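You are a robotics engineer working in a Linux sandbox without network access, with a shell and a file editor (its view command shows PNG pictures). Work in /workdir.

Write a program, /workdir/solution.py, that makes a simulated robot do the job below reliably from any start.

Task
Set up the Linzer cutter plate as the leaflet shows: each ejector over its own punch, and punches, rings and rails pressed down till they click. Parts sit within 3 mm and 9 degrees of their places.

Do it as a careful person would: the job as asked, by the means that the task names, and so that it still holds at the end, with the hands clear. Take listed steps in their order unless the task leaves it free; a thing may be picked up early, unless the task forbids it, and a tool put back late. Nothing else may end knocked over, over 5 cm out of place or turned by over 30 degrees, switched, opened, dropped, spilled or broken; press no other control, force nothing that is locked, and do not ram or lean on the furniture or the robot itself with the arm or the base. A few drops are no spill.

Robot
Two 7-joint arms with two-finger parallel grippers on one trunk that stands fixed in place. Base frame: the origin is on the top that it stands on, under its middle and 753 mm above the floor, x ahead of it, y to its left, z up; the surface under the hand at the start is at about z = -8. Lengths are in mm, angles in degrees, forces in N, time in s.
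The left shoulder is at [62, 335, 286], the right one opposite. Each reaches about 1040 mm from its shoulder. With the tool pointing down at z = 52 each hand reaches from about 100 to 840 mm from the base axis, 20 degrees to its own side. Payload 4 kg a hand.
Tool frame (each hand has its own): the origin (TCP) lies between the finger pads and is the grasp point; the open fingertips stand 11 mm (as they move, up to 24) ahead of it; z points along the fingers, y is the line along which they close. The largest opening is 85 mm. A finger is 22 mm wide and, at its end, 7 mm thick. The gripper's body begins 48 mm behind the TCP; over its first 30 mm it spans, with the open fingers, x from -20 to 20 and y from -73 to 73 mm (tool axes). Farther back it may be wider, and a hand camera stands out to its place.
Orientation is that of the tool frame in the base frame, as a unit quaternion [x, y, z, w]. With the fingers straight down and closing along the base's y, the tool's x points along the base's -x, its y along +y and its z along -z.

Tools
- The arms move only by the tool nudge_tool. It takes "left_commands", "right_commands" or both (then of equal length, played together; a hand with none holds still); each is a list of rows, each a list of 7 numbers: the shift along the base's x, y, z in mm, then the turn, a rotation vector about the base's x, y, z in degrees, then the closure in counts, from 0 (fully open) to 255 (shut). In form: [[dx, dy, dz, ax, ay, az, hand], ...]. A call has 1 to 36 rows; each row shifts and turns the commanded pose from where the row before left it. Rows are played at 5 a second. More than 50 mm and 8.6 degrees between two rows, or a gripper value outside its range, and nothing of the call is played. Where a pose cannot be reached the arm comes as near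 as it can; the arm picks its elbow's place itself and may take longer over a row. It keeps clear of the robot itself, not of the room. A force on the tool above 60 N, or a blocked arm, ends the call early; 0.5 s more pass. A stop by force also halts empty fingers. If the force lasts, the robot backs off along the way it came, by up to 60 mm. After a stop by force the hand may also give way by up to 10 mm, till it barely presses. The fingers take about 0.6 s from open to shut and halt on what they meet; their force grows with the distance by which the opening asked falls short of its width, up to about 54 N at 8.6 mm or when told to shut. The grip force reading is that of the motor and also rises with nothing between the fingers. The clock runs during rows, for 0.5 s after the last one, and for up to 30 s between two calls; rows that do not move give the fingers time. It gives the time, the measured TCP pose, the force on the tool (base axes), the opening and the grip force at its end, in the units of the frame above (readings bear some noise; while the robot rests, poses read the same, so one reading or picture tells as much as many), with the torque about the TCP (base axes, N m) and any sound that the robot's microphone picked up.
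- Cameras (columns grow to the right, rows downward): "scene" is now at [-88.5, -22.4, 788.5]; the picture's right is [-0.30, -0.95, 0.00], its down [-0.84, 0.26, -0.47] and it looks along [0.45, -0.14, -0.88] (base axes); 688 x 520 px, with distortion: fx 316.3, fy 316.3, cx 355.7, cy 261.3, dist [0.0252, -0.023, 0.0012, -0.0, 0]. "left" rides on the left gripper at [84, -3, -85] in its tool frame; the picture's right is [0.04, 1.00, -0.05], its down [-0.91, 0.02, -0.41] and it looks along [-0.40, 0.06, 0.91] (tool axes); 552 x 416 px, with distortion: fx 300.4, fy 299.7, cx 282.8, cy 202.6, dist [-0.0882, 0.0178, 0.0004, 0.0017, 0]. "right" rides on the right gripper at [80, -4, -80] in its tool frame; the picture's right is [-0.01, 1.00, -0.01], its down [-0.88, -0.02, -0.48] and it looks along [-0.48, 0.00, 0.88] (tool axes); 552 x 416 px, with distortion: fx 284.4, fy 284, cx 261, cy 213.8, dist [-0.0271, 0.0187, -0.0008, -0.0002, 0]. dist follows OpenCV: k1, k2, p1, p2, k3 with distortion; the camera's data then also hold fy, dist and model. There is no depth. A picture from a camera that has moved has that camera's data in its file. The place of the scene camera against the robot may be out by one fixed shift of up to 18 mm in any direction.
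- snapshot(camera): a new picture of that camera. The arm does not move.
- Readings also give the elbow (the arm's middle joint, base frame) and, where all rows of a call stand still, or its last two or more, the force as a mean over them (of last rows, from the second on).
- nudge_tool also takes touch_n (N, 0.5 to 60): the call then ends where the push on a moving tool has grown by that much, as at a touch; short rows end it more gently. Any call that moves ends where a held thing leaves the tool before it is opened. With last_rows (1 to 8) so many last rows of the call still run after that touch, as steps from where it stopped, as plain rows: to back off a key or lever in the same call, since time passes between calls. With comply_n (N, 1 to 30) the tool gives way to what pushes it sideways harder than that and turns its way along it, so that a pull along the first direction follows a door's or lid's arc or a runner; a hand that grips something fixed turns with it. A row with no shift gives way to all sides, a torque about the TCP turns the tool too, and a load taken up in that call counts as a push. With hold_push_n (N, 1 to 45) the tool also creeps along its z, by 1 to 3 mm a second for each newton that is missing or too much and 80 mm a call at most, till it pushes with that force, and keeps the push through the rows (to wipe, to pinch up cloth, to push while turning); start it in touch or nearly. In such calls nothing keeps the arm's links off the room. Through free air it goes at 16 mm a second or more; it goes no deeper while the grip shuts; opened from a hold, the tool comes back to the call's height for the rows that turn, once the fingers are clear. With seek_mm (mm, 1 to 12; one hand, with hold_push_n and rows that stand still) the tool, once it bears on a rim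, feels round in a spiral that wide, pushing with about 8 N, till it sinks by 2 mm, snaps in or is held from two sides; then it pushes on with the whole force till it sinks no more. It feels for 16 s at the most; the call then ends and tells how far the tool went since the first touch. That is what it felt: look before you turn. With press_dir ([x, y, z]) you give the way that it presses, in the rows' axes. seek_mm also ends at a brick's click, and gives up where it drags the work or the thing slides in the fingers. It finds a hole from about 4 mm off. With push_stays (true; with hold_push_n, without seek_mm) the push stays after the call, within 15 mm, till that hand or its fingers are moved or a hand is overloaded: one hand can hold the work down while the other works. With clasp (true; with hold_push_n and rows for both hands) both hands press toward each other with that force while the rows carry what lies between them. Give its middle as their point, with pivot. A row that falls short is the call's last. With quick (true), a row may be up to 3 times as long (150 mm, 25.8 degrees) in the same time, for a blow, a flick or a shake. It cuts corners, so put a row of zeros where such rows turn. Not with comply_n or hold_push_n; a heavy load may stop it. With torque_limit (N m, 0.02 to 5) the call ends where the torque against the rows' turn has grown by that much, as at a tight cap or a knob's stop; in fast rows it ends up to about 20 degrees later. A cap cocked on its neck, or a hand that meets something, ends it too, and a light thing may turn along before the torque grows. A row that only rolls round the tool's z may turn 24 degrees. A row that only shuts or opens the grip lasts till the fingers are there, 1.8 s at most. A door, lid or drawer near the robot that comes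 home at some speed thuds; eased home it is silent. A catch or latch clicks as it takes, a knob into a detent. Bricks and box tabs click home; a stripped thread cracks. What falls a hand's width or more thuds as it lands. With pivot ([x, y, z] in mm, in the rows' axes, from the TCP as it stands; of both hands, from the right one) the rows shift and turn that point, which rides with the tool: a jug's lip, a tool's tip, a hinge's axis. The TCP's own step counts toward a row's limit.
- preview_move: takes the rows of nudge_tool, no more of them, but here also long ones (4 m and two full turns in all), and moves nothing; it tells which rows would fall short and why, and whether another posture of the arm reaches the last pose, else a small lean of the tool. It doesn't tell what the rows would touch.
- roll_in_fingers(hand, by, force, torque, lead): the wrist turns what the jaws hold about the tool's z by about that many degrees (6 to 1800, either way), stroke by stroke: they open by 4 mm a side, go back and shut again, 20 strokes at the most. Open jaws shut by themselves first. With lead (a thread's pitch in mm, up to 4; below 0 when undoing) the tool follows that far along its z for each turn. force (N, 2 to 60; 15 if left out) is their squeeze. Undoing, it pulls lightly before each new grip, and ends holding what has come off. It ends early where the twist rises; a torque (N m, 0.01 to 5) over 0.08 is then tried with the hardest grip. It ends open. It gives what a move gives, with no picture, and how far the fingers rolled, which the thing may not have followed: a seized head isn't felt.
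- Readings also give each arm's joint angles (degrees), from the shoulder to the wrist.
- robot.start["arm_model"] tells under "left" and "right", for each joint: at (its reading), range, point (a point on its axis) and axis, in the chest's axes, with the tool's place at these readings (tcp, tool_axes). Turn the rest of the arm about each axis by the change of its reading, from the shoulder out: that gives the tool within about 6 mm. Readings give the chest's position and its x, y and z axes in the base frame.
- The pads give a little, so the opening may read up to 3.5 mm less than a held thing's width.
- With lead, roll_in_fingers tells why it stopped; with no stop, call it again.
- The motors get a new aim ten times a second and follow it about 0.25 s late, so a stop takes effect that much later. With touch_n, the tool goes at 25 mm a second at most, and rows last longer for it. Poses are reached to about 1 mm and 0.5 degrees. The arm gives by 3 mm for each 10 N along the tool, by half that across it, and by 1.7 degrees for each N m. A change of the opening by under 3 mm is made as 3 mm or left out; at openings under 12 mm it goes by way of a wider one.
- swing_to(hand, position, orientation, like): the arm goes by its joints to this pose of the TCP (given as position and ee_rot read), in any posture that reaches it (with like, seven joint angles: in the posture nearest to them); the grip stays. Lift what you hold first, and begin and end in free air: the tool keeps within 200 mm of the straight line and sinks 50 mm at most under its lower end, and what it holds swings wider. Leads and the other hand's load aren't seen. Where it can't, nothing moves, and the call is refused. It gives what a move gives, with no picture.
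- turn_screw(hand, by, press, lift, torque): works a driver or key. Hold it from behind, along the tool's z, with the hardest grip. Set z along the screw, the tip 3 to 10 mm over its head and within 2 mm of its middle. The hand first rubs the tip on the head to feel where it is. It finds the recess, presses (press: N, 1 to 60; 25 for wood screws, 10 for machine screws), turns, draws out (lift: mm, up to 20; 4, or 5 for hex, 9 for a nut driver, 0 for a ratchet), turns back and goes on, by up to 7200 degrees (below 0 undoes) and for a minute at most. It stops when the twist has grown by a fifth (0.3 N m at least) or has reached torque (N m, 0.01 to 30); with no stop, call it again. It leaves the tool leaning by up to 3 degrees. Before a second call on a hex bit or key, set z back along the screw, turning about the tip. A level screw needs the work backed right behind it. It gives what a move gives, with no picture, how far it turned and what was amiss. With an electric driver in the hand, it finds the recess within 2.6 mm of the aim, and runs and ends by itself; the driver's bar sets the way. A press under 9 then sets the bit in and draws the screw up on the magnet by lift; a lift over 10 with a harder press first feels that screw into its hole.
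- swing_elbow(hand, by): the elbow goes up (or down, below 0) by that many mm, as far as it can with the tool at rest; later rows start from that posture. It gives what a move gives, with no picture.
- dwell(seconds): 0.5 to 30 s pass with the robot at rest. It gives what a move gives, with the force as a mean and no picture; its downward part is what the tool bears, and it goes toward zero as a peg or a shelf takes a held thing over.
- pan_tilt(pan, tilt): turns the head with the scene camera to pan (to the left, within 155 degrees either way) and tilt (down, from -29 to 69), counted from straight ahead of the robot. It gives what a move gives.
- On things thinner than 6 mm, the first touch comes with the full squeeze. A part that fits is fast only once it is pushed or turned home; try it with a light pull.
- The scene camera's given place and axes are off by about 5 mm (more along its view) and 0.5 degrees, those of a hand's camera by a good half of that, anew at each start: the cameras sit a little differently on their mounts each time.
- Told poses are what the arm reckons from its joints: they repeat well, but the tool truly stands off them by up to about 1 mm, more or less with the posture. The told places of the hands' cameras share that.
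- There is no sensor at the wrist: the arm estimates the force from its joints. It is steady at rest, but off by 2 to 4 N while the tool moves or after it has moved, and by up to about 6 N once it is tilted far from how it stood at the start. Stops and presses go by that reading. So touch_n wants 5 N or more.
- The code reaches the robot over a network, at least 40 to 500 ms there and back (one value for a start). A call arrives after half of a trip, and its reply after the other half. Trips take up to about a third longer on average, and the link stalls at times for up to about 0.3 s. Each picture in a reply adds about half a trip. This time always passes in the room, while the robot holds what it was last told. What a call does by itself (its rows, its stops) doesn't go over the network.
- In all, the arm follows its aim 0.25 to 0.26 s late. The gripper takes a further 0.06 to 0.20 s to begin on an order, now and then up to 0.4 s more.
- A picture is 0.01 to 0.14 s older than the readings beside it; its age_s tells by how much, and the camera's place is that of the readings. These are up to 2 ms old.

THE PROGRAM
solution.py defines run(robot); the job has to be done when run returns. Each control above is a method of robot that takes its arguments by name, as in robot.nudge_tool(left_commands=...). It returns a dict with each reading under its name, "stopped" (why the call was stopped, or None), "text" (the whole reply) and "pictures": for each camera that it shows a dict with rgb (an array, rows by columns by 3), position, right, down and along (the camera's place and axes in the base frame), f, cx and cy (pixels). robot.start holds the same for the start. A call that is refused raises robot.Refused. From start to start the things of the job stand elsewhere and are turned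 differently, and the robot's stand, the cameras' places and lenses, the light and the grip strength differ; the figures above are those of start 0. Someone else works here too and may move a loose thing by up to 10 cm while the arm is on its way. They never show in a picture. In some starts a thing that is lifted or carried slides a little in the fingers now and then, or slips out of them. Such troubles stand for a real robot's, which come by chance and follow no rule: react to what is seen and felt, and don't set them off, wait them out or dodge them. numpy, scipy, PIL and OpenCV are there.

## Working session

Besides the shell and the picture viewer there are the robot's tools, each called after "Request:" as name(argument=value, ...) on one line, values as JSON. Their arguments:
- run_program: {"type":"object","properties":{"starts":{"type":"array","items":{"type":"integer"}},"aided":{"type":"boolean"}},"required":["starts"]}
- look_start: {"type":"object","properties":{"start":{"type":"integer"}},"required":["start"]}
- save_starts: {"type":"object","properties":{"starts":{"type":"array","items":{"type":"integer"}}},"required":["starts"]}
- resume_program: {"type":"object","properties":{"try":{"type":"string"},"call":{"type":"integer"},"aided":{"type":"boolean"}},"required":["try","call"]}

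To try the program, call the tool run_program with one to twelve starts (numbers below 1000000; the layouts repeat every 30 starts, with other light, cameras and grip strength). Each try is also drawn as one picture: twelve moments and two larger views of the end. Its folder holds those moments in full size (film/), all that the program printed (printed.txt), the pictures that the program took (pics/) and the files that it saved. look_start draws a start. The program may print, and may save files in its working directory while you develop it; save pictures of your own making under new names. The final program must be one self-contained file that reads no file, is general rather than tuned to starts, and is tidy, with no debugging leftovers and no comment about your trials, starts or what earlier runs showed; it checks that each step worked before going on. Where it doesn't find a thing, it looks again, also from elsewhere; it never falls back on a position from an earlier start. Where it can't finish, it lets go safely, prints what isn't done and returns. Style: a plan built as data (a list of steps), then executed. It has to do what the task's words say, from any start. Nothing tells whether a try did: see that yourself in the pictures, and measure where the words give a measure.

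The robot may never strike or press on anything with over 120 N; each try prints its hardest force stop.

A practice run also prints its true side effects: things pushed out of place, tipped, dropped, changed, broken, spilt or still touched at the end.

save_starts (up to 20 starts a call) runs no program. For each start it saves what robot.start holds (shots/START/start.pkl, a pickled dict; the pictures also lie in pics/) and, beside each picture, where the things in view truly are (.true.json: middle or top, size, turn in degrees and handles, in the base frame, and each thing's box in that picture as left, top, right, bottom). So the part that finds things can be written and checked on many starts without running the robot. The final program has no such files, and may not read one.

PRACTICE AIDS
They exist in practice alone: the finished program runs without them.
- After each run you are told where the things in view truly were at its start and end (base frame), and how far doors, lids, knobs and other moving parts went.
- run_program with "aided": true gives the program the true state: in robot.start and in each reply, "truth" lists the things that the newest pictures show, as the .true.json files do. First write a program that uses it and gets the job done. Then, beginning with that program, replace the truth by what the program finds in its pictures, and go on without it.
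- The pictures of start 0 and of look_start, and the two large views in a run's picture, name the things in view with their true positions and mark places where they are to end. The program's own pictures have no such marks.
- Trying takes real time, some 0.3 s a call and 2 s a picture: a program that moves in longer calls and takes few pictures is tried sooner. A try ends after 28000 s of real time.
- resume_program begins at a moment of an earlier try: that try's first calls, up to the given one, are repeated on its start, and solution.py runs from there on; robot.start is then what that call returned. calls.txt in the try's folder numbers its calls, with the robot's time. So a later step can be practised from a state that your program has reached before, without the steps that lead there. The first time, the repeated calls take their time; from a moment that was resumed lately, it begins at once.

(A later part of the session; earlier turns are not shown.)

```bash
cd /workdir && sed -n 1010,1440p solution.py
```

```text
    def best_posture(self, arm, goal, near=None, margin=8):
        """The most comfortable posture for the goal and its cost, or (None, inf)."""
        postures = arm.linkage.postures(goal)
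        if len(postures):
            costs = arm.linkage.strain(postures)
            if near is not None:
                costs += abs(postures - near).max(1) / 90 + 4 * (postures[:, 5] * near[5] < -300)
            if self.other(arm) in self.parked:
                costs += np.maximum(0, 215 - arm.linkage.apart(postures, self.parked[self.other(arm)])) ** 2 / 300
            for k in np.argsort(costs):
                if self.limb_clearance(arm, postures[k], self.posts[:2]) > margin:
                    return postures[k], costs[k]
        return None, np.inf

    def reach(self, arm, first, last, near=None):
        """The best posture for the first pose, and the cost of going on straight from there to the last."""
        posture, cost = self.best_posture(arm, first, near, 15)
        if posture is not None:
            for bent in arm.linkage.follow(posture[None], last):
                if self.limb_clearance(arm, bent, self.posts[:2]) > 10:
                    return posture, cost + max(0, 12 - arm.linkage.room(bent).min()) ** 2 / 8
        return None, np.inf

    def route(self, arm, goal, posture):
        """The lowest clear way: straight up, across, and straight down. Gives the poses and postures across."""
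        start = arm.tool
        margin = min(14.0, self.hand_clearance(arm, start) + 6, self.hand_clearance(arm, goal) + 6)
        for rise, bulge in sorted(grid((0, 25, 50, 85, 130, 190), (0, 60, -60, 130, -130)), key=lambda way: abs(way).sum()):
            level = min(start[2, 3], goal[2, 3]) + rise
            (up, first), (over, last) = (arm.linkage.raised(q, end, max(level - end[2, 3], rise / 3))
                                         for q, end in ((arm.posture, start), (posture, goal)))
            sweep = arm.linkage.sweep(first, last, bulge)
            path = arm.linkage.tools(sweep)
            path[0], path[-1] = up, over
            needed = margin
            if rise + abs(bulge) > 100:
                needed = max(5.0, min(margin, self.hand_clearance(arm, up) - 3, self.hand_clearance(arm, over) - 3))
            if self.limbs_clear(arm, sweep) and all(self.hand_clearance(arm, tool) > needed for tool in path):
                return path, sweep
        raise Blocked(f"the {arm.side} hand has no clear way")

    def park(self, arm):
        """Takes the hand up and as far out to its own side as there is room, unless it is there."""
        if arm not in self.berths:
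            for bearing in np.arange(70, -31, -10) * arm.outward:
                spot = arm.linkage.shoulder[:2] + polar(360, bearing)
                self.berths[arm] = pose([*spot, self.floor + 220], turn(Z * (bearing + 180)) @ DOWN)
                if self.hand_clearance(arm, self.berths[arm], 85) > 35:
                    break
        if arm.miss(self.berths[arm])[0] > 60:
            self.travel(arm, self.berths[arm], alone=False)
        self.parked[arm] = arm.linkage.spine(arm.posture[None], True)[0]

    def travel(self, arm, goal, alone=True):
        """Takes the hand through free air to the goal; the other hand first makes way if it is to be alone.

        Where there is no direct way, the arm draws in, and if need be turns its wrist over there.
        """
        if alone:
            self.park(self.other(arm))
        posture, _ = self.best_posture(arm, goal, arm.posture)
        if posture is None:
            raise Trouble(f"the {arm.side} hand cannot reach there")
        for roll, bend, twist in (arm.posture[4:], posture[4:]):
            try:
                return self.go(arm, goal, posture)
            except Blocked:
                for lean, swing in grid((12, -5, -20), (20, 0, 45)):
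                    drawn_in = np.array([swing * arm.outward, lean, 0, 107 - lean / 3, roll, np.copysign(60, bend), twist])
                    stop = arm.linkage.tools(drawn_in[None])[0]
                    if self.hand_clearance(arm, stop) > 38:
                        break
                self.go(arm, stop, drawn_in)
        return self.go(arm, goal, posture)

    def go(self, arm, goal, posture):
        """Leads the tool along its route if the arm then ends in about that posture; else drives the joints."""
        arm.aim = arm.tool
        path, sweep = self.route(arm, goal, posture)
        led = arm.linkage.trace(arm.posture, path + [goal])
        if (led is not None and led[-1, 5] * posture[5] > -300 and self.limbs_clear(arm, led)
                and np.diff(arm.linkage.strain(np.array([posture, led[-1]]))) < 3 and arm.can_follow(path + [goal])):
            stopped = arm.move(*path, goal)
        else:
            stopped = arm.move(path[0])
            for k in np.linspace(0, len(path) - 1, len(path) // 10 + 2).astype(int)[1:]:
                stopped = stopped or arm.swing(path[k], sweep[k])
            stopped = stopped or arm.move(goal)
        if stopped or arm.miss(goal)[0] > 5 or arm.miss(goal)[1] > 2.5:
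            arm.aim = arm.tool
            raise Trouble(f"the {arm.side} hand did not get there")


# --------------------------------------------------------------------------- finding things

BEVEL = 0.7  # rounded edges make a slab look this much lower than it is
LIKELY, SURE = 1.72, 2.05  # the merit of a match that is worth a close look, and of one that is worth a grip
HOLLOW = 0.075  # unevenness of shading between that of a flat end face and that of a hollow one


def strongest(matches):
    return max(matches, key=lambda match: match.evidence)


def stretched(at, percent):
    return at @ np.diag([*(1 + np.ones(3) * percent / 100), 1])


class Scout(Space):
    """Finds the things on the table in the cameras' pictures."""

    def watch(self, arm, target, distance, bearing, slant):
        """Takes a picture of the target from a comfortable viewpoint near the one asked for."""
        options = grid([0, 20, -20, 45, -45, 80, -80, 120, -120, 180], [0, 15, -15, 30], [0, 40, 90])
        least, viewpoint = 70.0, None
        for cost, (swing, lean, back) in sorted(zip(abs(options) @ [0.2, 0.3, 0.16], options.tolist())):
            if cost + 5 > least:
                break
            goal = arm.looking_at(target, distance + back, bearing + swing, slant + lean)
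            if self.hand_clearance(arm, goal) > 15:
                cost += self.best_posture(arm, goal)[1]
                if cost < least:
                    least, viewpoint = cost, goal
        if viewpoint is None:
            raise Trouble(f"the {arm.side} camera cannot get a view of the place")
        self.travel(arm, viewpoint)
        return arm.look().without([arm.load] if arm.held else [])

    def search_plate(self, views, centres, reach, step, scales, turns):
        """The best match of the plate, and its scale."""
        shapes, found, matches = [plate_shape(scale, spacing=12) for scale in scales], [], []
        for centre in centres:
            guesses = [(shape, pose([*centre, self.floor], turn(Z * a))) for shape in shapes for a in turns]
            found += scan(guesses, views, reach, step)[:3]
        for _, shape, at in sorted(found, key=lambda entry: -entry[0])[:6]:
            values = adjust(lambda v: with_views(shape, views, stretched(varied(shape, at, v), v[6])),
                            [10, 10, 0.1, 0.01, 0.01, 5, 3], [4, 3, 2, 1.5])
            scale = shape.height / DECK * (1 + values[6] / 100)
            matches.append(Match(plate_shape(scale), views, varied(shape, at, values)))
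        return strongest(matches)

    def find_plate_and_leaflet(self):
        for pan in (0, 25, -25, None):
            view = View(self.robot.snapshot(camera="scene")["pictures"]["scene"], np.eye(4))
            match = self.search_plate([view], grid([370], range(-450, 451, 300)), 160, 5,
                                      (0.93, 1.0, 1.07), range(-180, 0, 5))
            if match.share > 0.65:
                break
            if pan is None:
                raise Trouble("the plate is nowhere to be seen")
            self.robot.pan_tilt(pan=pan, tilt=62)
        self.plate, self.scale = Thing("plate", match.shape, match.pose), match.shape.height / DECK
        self.find_leaflet(view)

    def find_leaflet(self, view):
        """Finds the leaflet by its foot, where wood gives way to white paper behind the plate."""
        blue = np.log(cv2.GaussianBlur(view.rgb[..., 2].astype(np.float32), (0, 0), 0.7) + 10)
        band = grid(range(-200, 201, 10), [-8, -4, 4, 8], [0])
        feet = [self.plate.pose @ pose([x, y, 0], turn(Z * a))
                for x, y, a in grid(range(-100, 101, 20), range(80, 260, 3), range(-24, 25, 2))]
        tones = lookup(blue, view.project(np.array([apply(foot, band) for foot in feet]))).reshape(len(feet), -1, 4)
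        steps = np.clip(tones[..., 2:].min(2) - tones[..., :2].max(2), 0, 0.5).sum(1)
        self.leaflet = Thing("leaflet", slab(470, 360, 6), feet[steps.argmax()] @ pose(rotation=turn(54 * X)) @ pose(170 * Y))

    def calibrate(self, arm, views):
        """Fits the hand camera's mount, the plate's pose and the kit's scale to pictures of plate and fingers."""
        shape, turns = self.plate.shape, heading(self.plate.pose[:3, 0]) + np.arange(-4, 5, 2)
        start = self.search_plate(views, [self.plate.middle[:2]], 40, 4, [self.scale], turns).pose
        pads, tips = pad_model(views[0].gap)
        fingers = [(pads, view.unmasked(), view.tool @ tips) for view in views[::2]]

        def sightings(values, more):
            undo = inverse(pose(values[7:10], turn(values[10:])))
            seen = with_views(shape, views, stretched(varied(shape, start, values), values[6])) + more
            return [(body, view, view.pose @ undo @ inverse(view.pose) @ at) for body, view, at in seen]

        for more, reaches in (([], (12, 9, 6, 4, 3, 2)), (fingers, (4, 3, 2, 1.5, 1.5))):
            values = adjust(lambda v: sightings(v, more), [9, 9, 9, 0.01, 0.01, 3, 3, 4, 4, 4, 1, 1, 1], reaches)
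            arm.mount[:] = arm.mount @ pose(values[7:10], turn(values[10:]))
            start, self.scale = varied(shape, start, values), self.scale * (1 + values[6] / 100)
            shape = plate_shape(self.scale)
        if Match(shape, views, start).share < 0.5:
            raise Trouble(f"the {arm.side} camera does not show the plate where it should be")
        self.leaflet.pose = start @ inverse(self.plate.pose) @ self.leaflet.pose
        self.plate.shape, self.plate.pose, self.floor = shape, start, start[2, 3] + BEVEL

    def check_plate(self, views):
        """Refines the plate's pose from close pictures. Tells whether they show it there."""
        views = [view.without(self.things([self.plate, *self.boards])) for view in views]
        at = fit(self.plate.shape, views, self.plate.pose, (2, 2, 0.7, 0.01, 0.01, 0.7), (9, 6, 4, 2, 1.5))
        match = Match(self.plate.shape, views, at)
        if match.share > 0.6:
            self.move_plate(at)
        return match.share > 0.6

    def move_plate(self, at):
        for part in self.parts:
            if part.seated:
                part.pose = at @ inverse(self.plate.pose) @ part.pose
        self.plate.pose = at

    def find_plate_again(self, arm):
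        before, home = self.plate.pose, heading(arm.linkage.shoulder - self.plate.middle)
        views = [self.watch(arm, self.plate.middle, 280, home + swing, 15) for swing in (130, 230)]
        turns = heading(before[:3, 0]) + np.arange(-45, 46, 3)
        self.move_plate(self.search_plate(views, [before[:2, 3]], 130, 4, [self.scale], turns).pose)
        if not self.check_plate(views):
            self.move_plate(before)
            if not self.check_plate(views):
                raise Trouble("the plate is nowhere to be seen")

    def sweep_side(self, arm, slant):
        """Overlapping pictures of the table, from the plate out to the arm's own side."""
        targets = grid([335], self.plate.middle[1] + np.arange(40, 521, 120) * arm.outward, [self.floor])
        return [self.watch(arm, target, 310, 90 * arm.outward, slant) for target in targets]

    def look_round(self):
        """Photographs the table on either side of the plate, and calibrates both hand cameras on the way."""
        views, scales = [], []
        for arm in self.arms[::-1]:
            home = heading(arm.linkage.shoulder - self.plate.middle)
            own = [self.watch(arm, self.plate.middle, distance, home + swing * arm.outward, slant)
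                   for distance, swing, slant in ((200, 130, 25), (260, 50, 15))]
            own += self.sweep_side(arm, 0)
            self.calibrate(arm, own)
            views, scales = views + own, scales + [self.scale]
        self.scale = np.mean(scales)
        return views

    def find_board(self, views, side):
        def board(width, spacing=8.0):
            return slab(width, width, 0.047 * width, spacing)

        centre, matches = self.plate.pose @ pose([300 * side, -30, 0]), []
        shapes = [board(width, 14) for width in range(225, 300, 8)]
        guesses = [(shape, centre @ pose(rotation=turn(Z * a))) for shape in shapes for a in np.arange(-45, 45, 2.5)]
        for _, shape, at in scan(guesses, views, 130, 5)[:6]:
            values = adjust(lambda v: with_views(shape, views, stretched(varied(shape, at, v), v[6])),
                            [8, 8, 0.5, 0.01, 0.01, 3, 3], [6, 4, 3, 2, 1.5])
            width = np.ptp(shape.outline) * (1 + values[6] / 100)
            matches.append(Match(board(width), views, varied(shape, at, values)))
        best = strongest(matches)
        return [Thing("board", best.shape, shifted(best.pose, BEVEL * Z))] if best.share > 0.45 else []

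    def check_boards(self, views):
        """Follows a board that has been moved, with the parts that lie on it."""
        views = [view.without(self.things(self.boards)) for view in views]
        for board in self.boards:
            was = Match(board.shape, views, shifted(board.pose, -BEVEL * Z))
            if was.length > 600 and was.share < 0.45:
                guesses = [(board.shape, was.pose @ pose(rotation=turn(Z * a))) for a in range(-44, 45, 2)]
                best = strongest(Match(board.shape, views, fit(board.shape, views, at, (8, 8, 0.5, 0.01, 0.01, 3)))
                                 for _, _, at in scan(guesses, views, 112, 4)[:5])
                if best.share > 0.55 and best.length > 600:
                    for part in self.parts:
                        if part.pose is not None and board.shape.distance(apply(inverse(board.pose), [part.middle]) * [1, 1, 0]) <= 0:
                            part.pose = best.pose @ inverse(was.pose) @ part.pose
                    board.pose = shifted(best.pose, BEVEL * Z)

    def resting_poses(self, part, spot, reach):
        """How the part might lie near the spot: on the table, on a board or leaning on a board's edge."""
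        supports, on_table = [], True
        for board in (self.plate, *self.boards):
            local = apply(inverse(board.pose), [*spot, 0])[:2]
            beyond, side = max(zip(abs(local) - board.shape.outline[0], (0, 1)))
            on_table &= beyond > -reach
            if beyond < reach:
                rises = (0, BOSS) if board is self.plate else (0,)
                supports += [(board.pose[2, 3] + board.shape.height + rise, np.eye(3)) for rise in rises]
            if -reach < beyond < reach + 15 and part.kind != "rail":
                hinge = np.cross(Z, board.pose[:3, side]) * np.sign(local[side])
                supports += [(self.floor, turn(hinge * lean)) for lean in (15, 28)]
        poses = []
        for level, lean in supports + [(self.floor, np.eye(3))] * int(on_table):
            for attitude in part.attitudes():
                at = pose(rotation=lean @ attitude) @ pose(-part.shape.middle)
                poses.append(shifted(at, [*spot, level - apply(at, part.shape.corners)[:, 2].min()]))
        return poses

    def best_match(self, part, views, spot, reach, step, *hints):
        """The part's best match within reach of the spot. The edges of the boards count for nothing."""
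        views = [view for view in views if view.covers([*spot, self.floor + 20], part.shape.radius + reach)]
        plain = [view.without([], self.boards) for view in views]
        guesses = [(part.sketch, at) for at in self.resting_poses(part, spot, reach)]
        starts = [*hints, *(at for _, _, at in scan(guesses, plain, reach, step)[:10])]
        if part.kind == "rail":
            starts += [at @ turned(np.eye(4), turn(X * roll), part.shape.middle)
                       for at in starts[:3] for roll in (-60, -40, -20, 20, 40, 60)]
        return strongest(Match(part.shape, plain, fit(part.shape, views, at)) for at in starts)

    def busy_map(self, views, centre, reaches):
        """A grid of spots on the table, and how busy the pictures are there, known things aside."""
        axes = [np.arange(c - r, c + r, 4.0) for c, r in zip(centre, reaches)]
        spots = grid(*axes, [self.floor + 20])
        total, count, flats = 0.0, 0.3, [self.plate, *self.boards]
        for view in views:
            seen = view.shows(view.project(spots)) & (norm(spots - view.eye) < 420)
            total, count = total + seen * view.without(self.things(), flats).busyness(spots), count + seen
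        shape = [len(axis) for axis in axes]
        return spots[:, :2].reshape(*shape, 2), (total / count).reshape(shape)

    def find_parts(self, parts, views, centre, reaches, *likely_spots):
        """Looks for the parts within the given reaches (along x and y) of the centre; sets the poses of those found."""
        for kind in ("rail", "ejector", "ring", "punch"):
            wanted = [part for part in parts if part.kind == kind]
            if not wanted:
                continue
            if kind == "rail":
                tiles = [np.linspace(c - r + 75, c + r - 75, int(np.ceil(r / 75))) for c, r in zip(centre, reaches)]
                places, reach, step = grid(*tiles), 80, 4
            else:
                spots, busy = self.busy_map(views, centre, reaches)
                peaks = ndimage.gaussian_filter(busy, 2) - ndimage.percentile_filter(busy, 25, 25)
                tops = (peaks == ndimage.maximum_filter(peaks, 7)) & (peaks > 0.012)
                places, reach, step = spots[tops][np.argsort(-peaks[tops])][:12 if kind == "punch" else 20], 28, 2
            self.assign(wanted, views, [*likely_spots, *places], reach, step)

    def credit(self, match):
        """The match's merit, less where a part has been sought in vain or other things are known to lie."""
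        doubts = sum(norm(match.middle - place) < 35 for place in self.doubted)
        doubts += any(thing.shape.distance(apply(inverse(thing.pose), [match.middle])) < 10 for thing in self.clutter)
        return match.merit - 0.3 * doubts

    def assign(self, wanted, views, places, reach, step):
        """Gives each part the best match among the places, the surest first."""
        matches, stale = {}, range(len(places))
        while wanted:
            clear = [view.without(self.things(self.boards), [self.plate]) for view in views]
            for part in {part.name: part for part in wanted}.values():
                for k in stale:
                    matches[part.name, k] = self.best_match(part, clear, places[k], reach, step)
            options = [(self.credit(match), match, part)
                       for part in wanted for (name, _), match in matches.items() if name == part.name]
            credit, match, part = max(options, key=lambda option: option[0], default=(0.0, None, None))
            if credit < LIKELY:
                return
            part.pose, wanted = match.pose, [other for other in wanted if other is not part]
            stale = {k for (_, k), other in matches.items()
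                     if part.shape.distance(apply(inverse(part.pose) @ other.pose, other.shape.points)).min() < 2}

    def survey(self):
        """Finds the plate, the boards and every part."""
        self.find_plate_and_leaflet()
        views = self.look_round()
        orders = {order: Match(plate_shape(self.scale, order), views, self.plate.pose) for order in permutations(FIGURES)}
        self.pockets = max(orders, key=lambda order: orders[order].evidence)
        self.plate.shape = orders[self.pockets].shape
        self.boards = self.find_board(views, -1) + self.find_board(views, 1)
        beyond = pose([335, self.plate.middle[1] - 780, self.floor])
        self.clutter = [Thing("unsurveyed table", slab(400, *size, 100), beyond) for size in ((500, 40), (445, 90))]
        self.parts = [Part(kind, name, self.scale) for kind, name in KIT]
        self.find_parts(self.parts, views, [335, self.plate.middle[1]], [240, 540])

    def hollowness(self, part, views, at):
        """How unevenly shaded the upper end face of a punch in this pose is; middling if no picture shows it."""
        face = widened(figure(part.figure), -1.5) * self.scale
        points = np.array([[*p, part.shape.height] for p in grid(*[np.arange(-15, 15, 0.5)] * 2)
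                           if cv2.pointPolygonTest(face.astype(np.float32), p, False) > 0])
        spreads = []
        for view in views:
            pixels = view.project(apply(at, points))
            if 12 < angle_between(view.eye - at[:3, 3], at[:3, 2]) < 66 and view.shows(pixels).mean() > 0.9:
                tones = np.log(lookup(view.rgb.mean(2).astype(np.float32), pixels) + 10)
                trend = points @ np.linalg.lstsq(points, tones, rcond=None)[0]
                spreads.append(np.std(tones - trend))
        return np.mean(spreads) if spreads else HOLLOW

    def tell_ends(self, part, views):
        """Turns the part's pose so that its z points to its top: a punch's hollow end, a ring's bevelled one."""
        def likelihood(at):
            if part.kind == "punch":
                return self.hollowness(part, views, at)
            if part.kind == "ring":
                return Match(part.shape, views, fit(part.shape, views, at)).share + 0.025 * at[2, 2]
            return at[2, 2]

        part.pose = max(part.pose, part.pose @ part.flip, key=likelihood)

    def inspect(self, arm, part, bearing):
        """Takes close pictures of the part and refines its pose. Gives the pictures, or None if it is gone."""
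        target, distance, sides = part.middle, 160, [(bearing + 110, 30), (bearing - 70, 30)]
        if part.kind == "rail" or 50 < part.tilt < 130:
            across = np.cross(part.pose[:3, 0], Z) if part.kind == "rail" else part.pose[:3, 2]
            distance, slant = (200, 22) if part.kind == "rail" else (160, 42)
            sides = [(heading(way), slant) for way in sorted((across, -across), key=lambda w: w[:2] @ polar(1, bearing))]
        views = [self.watch(arm, target, distance, *side) for side in sides]
        others = self.things([part, *self.boards])
        views = [view.without(others, [self.plate]) for view in views]
        rivals = [other for other in self.parts if other.kind == part.kind and other.name != part.name and not other.seated]
        views = reconciled(views, self.best_match(part, views, target[:2], 14, 1.5, part.pose))
        matches = {one: self.best_match(one, views, target[:2], 14, 1.5, part.pose) for one in (part, *rivals)}
        best = max(matches, key=lambda one: matches[one].merit + 0.1 * (one is part))
        if matches[best].merit < max(LIKELY, SURE - 0.05 * part.mishaps):
            self.doubted.append(target)
            return None
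        part.pose, best.pose = best.pose, matches[best].pose
        self.tell_ends(best, views)
        if best is not part:
            raise Trouble(f"what seemed the {part.name} is the {best.name}")
        return views

    def search_again(self, part, last_seen):
        """Looks for a part that is not where it was: first round that place, then all over the table."""
        part.pose = None
        if last_seen is not None:
            arm = self.nearest_arm(last_seen)
            centre = np.r_[last_seen[:2], self.floor]
            home = heading(arm.linkage.shoulder - centre)
            views = [self.watch(arm, centre, 270, home + swing, 18) for swing in (60, 180, 300)]
            self.check_boards(views)
            self.find_parts([part], views, centre[:2], [150, 150], centre[:2])
        if part.pose is None:
            views = [view for arm in self.arms for view in self.sweep_side(arm, 15)]
            self.find_parts([part], views, [335, self.plate.middle[1]], [280, 600])
        if part.pose is None:
            self.doubted.clear()
            raise Trouble(f"the {part.name} is nowhere to be seen")

    def nearest_arm(self, point):
        return min(self.arms, key=lambda arm: abs(norm((point - arm.linkage.shoulder)[:2]) - 400))


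# --------------------------------------------------------------------------- choosing grips

Grip = namedtuple("Grip", "cost arm tool width opening purpose goal")
PAD_DEPTH = 9.0  # from the fingertip to the middle of the grip
GRIP_INSET = {"punch": 8.0, "ejector": 2.5, "ring": 5.5, "rail": 8.0}  # from the part's top to the middle of the grip
STANDOFF = 45.0


class Planner(Scout):
```

```bash
cd /workdir && cat src/j_plan.py
```

```text
# --------------------------------------------------------------------------- choosing grips

Grip = namedtuple("Grip", "cost arm tool width opening purpose goal")
PAD_DEPTH = 9.0  # from the fingertip to the middle of the grip
GRIP_INSET = {"punch": 8.0, "ejector": 2.5, "ring": 5.5, "rail": 8.0}  # from the part's top to the middle of the grip
STANDOFF = 45.0


class Planner(Scout):
    """Chooses how to take a part and where to bring it next."""

    def ways_to_hold(self, part, leans, sideways):
        """Yields (cost, tool pose, width); `leans` count from the part's axis, or from its side if sideways."""
        acrosses = [Z] if sideways else part.flats()
        level = unit(np.cross(part.pose[2, :3], Z))
        if 50 < part.tilt < 130 and not sideways:
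            acrosses.append(level)
        for across in acrosses:
            width, middle = part.squeeze(across)
            base, stations = (np.cross(level, Z) if sideways else -Z), (0,)
            if part.kind == "rail":
                base = -Y * np.sign(part.pose[2, 1]) if sideways else -Z
                stations = (-68, 68, -88, 88, -35, 35) if sideways else (0, -25, 25)
            for lean, station, sign in grid(leans, stations, (1, -1)):
                ahead = turn(across * lean) @ base
                point = middle + station * X - Z * ahead[2] * (middle[2] - GRIP_INSET[part.kind])
                axes = np.transpose([np.cross(sign * across, ahead), sign * across, ahead])
                tool = part.pose @ pose(point - ahead * (fingertip(width) - PAD_DEPTH), axes)
                slope = abs(90 - angle_between(tool[:3, 1], Z))
                if angle_between(tool[:3, 2], -Z) < 72 and slope < 46:
                    habit = abs(abs(lean) - leans[0]) / 6 + abs(abs(station) - abs(stations[0])) / 8
                    yield habit + slope / 3, tool, width

    def can_stand_off(self, arm, part, tool):
        """Whether the hand, drawn back from this pose, has room to open wide and rise."""
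        back = tool @ pose(-STANDOFF * Z)
        return all(self.hand_clearance(arm, shifted(back, rise * Z), 85, [part]) > 2 + rise / 4 for rise in (0, 20))

    def clear_grip(self, arm, part, tool, width):
        """Raises the grip and narrows its opening till it is clear. Gives (cost, tool, opening) or None."""
        def room(lift, gap, back=0.0):
            return self.hand_clearance(arm, shifted(tool, lift * up) @ pose(-back * Z), gap, [part])

        up = (Z - tool[:3, 1] * tool[2, 1]) / (1 - tool[2, 1] ** 2)
        underside = apply(part.pose, part.shape.corners)[:, 2].min()
        above = apply(tool, gripper_skin(round(width)))[:, 2].min() - underside
        best, most = None, 7 + 5 * abs(tool[2, 0])
        for spare in (14, 9, 5.5):
            lift = np.clip(1.8 - min(room(4, width) - 4, room(4, width + spare) - 4, above + 0.4), 0, most)
            least = min(room(lift, width), room(lift, width + spare), room(lift, width + spare, 20))
            cost = lift / 3 + (14 - spare) / 2 + max(0, 6 - room(lift + 6, width + spare))
            if least > 1.0 and (best is None or cost < best[0]) and self.can_stand_off(arm, part, shifted(tool, lift * up)):
                best = cost, shifted(tool, lift * up), width + spare
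            if best and best[0] < 2.5:
                break
        return best

    def best_goal(self, arm, part, hold, opening, goals, near):
        """The best of the goals, given as (cost, the part's pose), for a part that is held like this."""
        best = np.inf, None
        for cost, goal in sorted(goals, key=lambda entry: entry[0])[:90]:
            if cost + 1.5 > best[0]:
                break
            tool = goal @ inverse(hold)
            room = self.hand_clearance(arm, shifted(tool, 2 * Z), opening, [part])
            if room > 2.5 and self.can_stand_off(arm, part, tool):
                cost += self.reach(arm, shifted(tool, 40 * Z), tool, near)[1] + max(0, 8 - room) / 2
                if cost < best[0]:
                    best = cost, goal
        return best

    def seats(self, part, seat):
        return [(0.0, self.plate.pose @ seat @ symmetry) for symmetry in part.symmetries]

    def set_on_top(self, part, rotation, spot):
        """The part's pose on a free, level place at the spot and the room round it, or (None, 0)."""
        at = pose([*spot, 0], rotation) @ pose(-part.shape.middle)
        points, level, but = apply(at, part.sketch.points), self.floor, [part]
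        for board in self.boards:
            if abs(apply(inverse(board.pose), points)[:, :2]).max() < board.shape.outline.max() + (
                    20 if part.kind == "rail" else -22):
                level, but = board.pose[2, 3] + board.shape.height, [part, board]
        rise = Z * (level - points[:, 2].min())
        room = min(thing.shape.distance(apply(inverse(thing.pose), points + rise)).min()
                   for thing in self.things(but) + self.clutter)
        return (shifted(at, rise), room) if room > 28 else (None, 0.0)

    def free_places(self, arm, part, rotation, seat):
        """Places (cost, pose) at which to put the part down, in easy reach of a hand that can also reach its seat."""
        def handy(hand, points, most):
            distance = norm(points - hand.linkage.shoulder[:2])
            return (distance > 290) & (distance < most)

        target = (self.plate.pose @ seat)[:2, 3]
        spots = grid(range(170, 461, 30), self.plate.middle[1] + np.arange(-420, 421, 30))
        fitters = [hand for hand in self.arms if norm(target - hand.linkage.shoulder[:2]) < 620]
        spots = spots[handy(arm, spots, 640) & np.any([handy(hand, spots, 580) for hand in fitters], axis=0)]
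        rooms = [max(self.set_on_top(part, turn(Z * a) @ rotation, spot)[1] for a in (0, 45, 90, 135)) for spot in spots]
        costs = norm(spots - part.middle[:2]) / 120 + np.maximum(0, 75 - np.array(rooms)) / 8
        chosen, places = [], []
        for cost, spot in sorted(zip(costs, map(tuple, spots))):
            if len(chosen) < 7 and all(norm(np.subtract(spot, other)) > 70 for other in chosen):
                chosen.append(spot)
                places += [(cost, self.set_on_top(part, turn(Z * a) @ rotation, spot)[0]) for a in range(0, 360, 30)]
        return [place for place in places if place[1] is not None]

    def resting_place(self, arm):
        """Where the hand can put down the part that it holds, on a side that faces away from the palm."""
        part = arm.held
        part.pose = arm.load.pose
        sides = np.array([Z, *part.flats()]) @ part.pose[:3, :3].T
        for side in sorted([*sides, *-sides], key=lambda way: way @ arm.tool[:3, 2])[:3]:
            places = self.free_places(arm, part, turn_onto(side, Z) @ part.pose[:3, :3], np.eye(4))
            goal = self.best_goal(arm, part, arm.hold, arm.gap + 12, places, arm.posture)[1]
            if goal is not None:
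                return goal
        raise Trouble(f"there is no room to put the {part.name} down")

    def pressing_pose(self, arm, part, point, gap):
        """A tool pose, as upright as may be, in which the fingertips rest on the point."""
        pads, tips = pad_model(gap)
        best = np.inf, None
        for swing, lean in sorted(grid(range(-180, 180, 30), (0, -12, 12, -24, 24)), key=lambda way: abs(way) @ [1, 9]):
            cost = abs(swing) / 30 + abs(lean) * 0.3
            if cost + 3 > best[0]:
                break
            tool = pose(rotation=turn(Z * (heading(-arm.tool[:3, 0]) + swing)) @ turn(Y * lean) @ DOWN)
            points = apply(tool @ tips, pads.points)
            tool = shifted(tool, point - points[points[:, 2] < points[:, 2].min() + 0.1].mean(0))
            if self.hand_clearance(arm, shifted(tool, 5 * Z), gap, [part]) > 4:
                best = min(best, (cost + self.reach(arm, shifted(tool, 16 * Z), shifted(tool, -25 * Z))[1], tool), key=lambda entry: entry[0])
        if best[1] is None:
            raise Trouble(f"the {arm.side} hand cannot press on the {part.name}")
        return best[1]

    def stages(self, part):
        """What may be done with the part next: (purpose, the leans to try, sideways). Only the first is progress."""
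        def both(*leans):
            return [sign * lean for lean in leans for sign in (1, -1) if sign > 0 or lean % 180]

        if part.tilt < (40 if part.kind == "rail" else 50):
            return [("seat", both(0, 10, 20, 30), False), ("stand", both(0, 15, 30, 45), False)]
        if part.kind == "rail":
            return [("hand over", both(0, 12, 24), True)]
        if part.tilt < 130:
            return [("stand", both(60, 65, 55, 45, 35, 30, 25), False),
                    ("lay", both(90, 75, 105, 60, 120, 45, 135), False), ("lay", both(0, 15, 30), True)]
        return [("lay", both(150, 120, 155, 115, 135), False), ("carry", both(180, 165, 150, 135), False)]

    def goals(self, arm, part, purpose, tool, seat):
        if purpose == "seat":
            return self.seats(part, seat)
        axis = part.pose[:3, 2]
        if purpose == "lay" and part.tilt >= 130:
            end = unit(np.cross(tool[:3, 1], Z))
            end = min(end, -end, key=lambda way: (turn_onto(axis, way) @ tool[:3, 2])[2])
        else:
            end = {"stand": Z, "lay": unit(axis * [1, 1, 0]), "carry": -Z}[purpose]
        key = arm.side, *end.round(2)
        if key not in self.known_places:
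            places = self.free_places(arm, part, turn_onto(axis, end) @ part.pose[:3, :3], seat)
            places = [(cost, at) for cost, at in places if norm((at - part.pose)[:3, 2:].T) @ [60, 1] > 40]
            if purpose != "stand":
                places = [(cost + self.tipping_cost(part, at), at) for cost, at in places]
            self.known_places[key] = places
        return self.known_places[key]

    def tipping_cost(self, part, at):
        """How awkward it would be to take the part from this pose with the lean that tipping it by 90 degrees needs."""
        rotation = turn(Z * (heading(at[:3, 2] + 0.01 * at[:3, 0]) + 180)) @ turn(-30 * Y) @ DOWN
        tool = pose(apply(at, part.shape.middle) + 4 * Z, rotation) @ pose(-22 * Z)
        if self.hand_clearance(self.arms[0], tool, np.ptp(part.shape.outline) + 20, [part]) < 5:
            return np.inf
        return min(self.best_posture(arm, tool)[1] for arm in self.arms)

    def choose_grip(self, part, seat, favourite=None, shunned=()):
        """The best grip for the next stage on the part's way to its seat; grips like the shunned ones count less."""
        self.known_places, options, best = {}, [], Grip(60.0 + 8 * (part.moves + len(shunned)), *[None] * 6)
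        handicaps = {arm: 2.5 * (favourite not in (None, arm)) + 4 * sum(old.arm is arm for old in shunned[1:])
                     for arm in self.arms}
        for rank, (purpose, leans, sideways) in enumerate(self.stages(part)):
            for cost, tool, width in self.ways_to_hold(part, leans, sideways):
                cost += 3 * sum(norm(turn_vector(tool[:3, :3] @ old.tool[:3, :3].T)) < 20 for old in shunned)
                cost += rank and 10 + 2 * rank + 8 * part.moves
                options += [(cost + handicaps[arm], arm, tool, width, purpose) for arm in self.arms]
        for cost, arm, tool, width, purpose in sorted(options, key=lambda option: option[0]):
            if cost + 1.5 > best.cost:
                break
            posture, strain = self.reach(arm, shifted(tool, 3 * Z) @ pose(-STANDOFF * Z), tool, favourite and arm.posture)
            clear = cost + strain < best.cost and self.clear_grip(arm, part, tool, width)
            if not clear:
                continue
            cost, tool, opening, goal = cost + strain + clear[0], *clear[1:], None
            if purpose != "hand over" and cost < best.cost:
                goals = self.goals(arm, part, purpose, tool, seat)
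                more, goal = self.best_goal(arm, part, inverse(tool) @ part.pose, width + 10, goals, posture)
                cost += more
            if cost < best.cost:
                best = Grip(cost, arm, tool, width, opening, purpose, goal)
        if not best.arm:
            raise Trouble(f"neither hand can get at the {part.name}")
        log("grip", part.name, f"tilt {part.tilt:.0f}", best.purpose, best.arm.side, f"cost {best.cost:.1f} w {best.width:.1f} open {best.opening:.1f}", "z", best.tool[:3, 2], "x", best.tool[:3, 0], "goal", None if best.goal is None else best.goal[:3, 3].round())  # DEV
        return best
```

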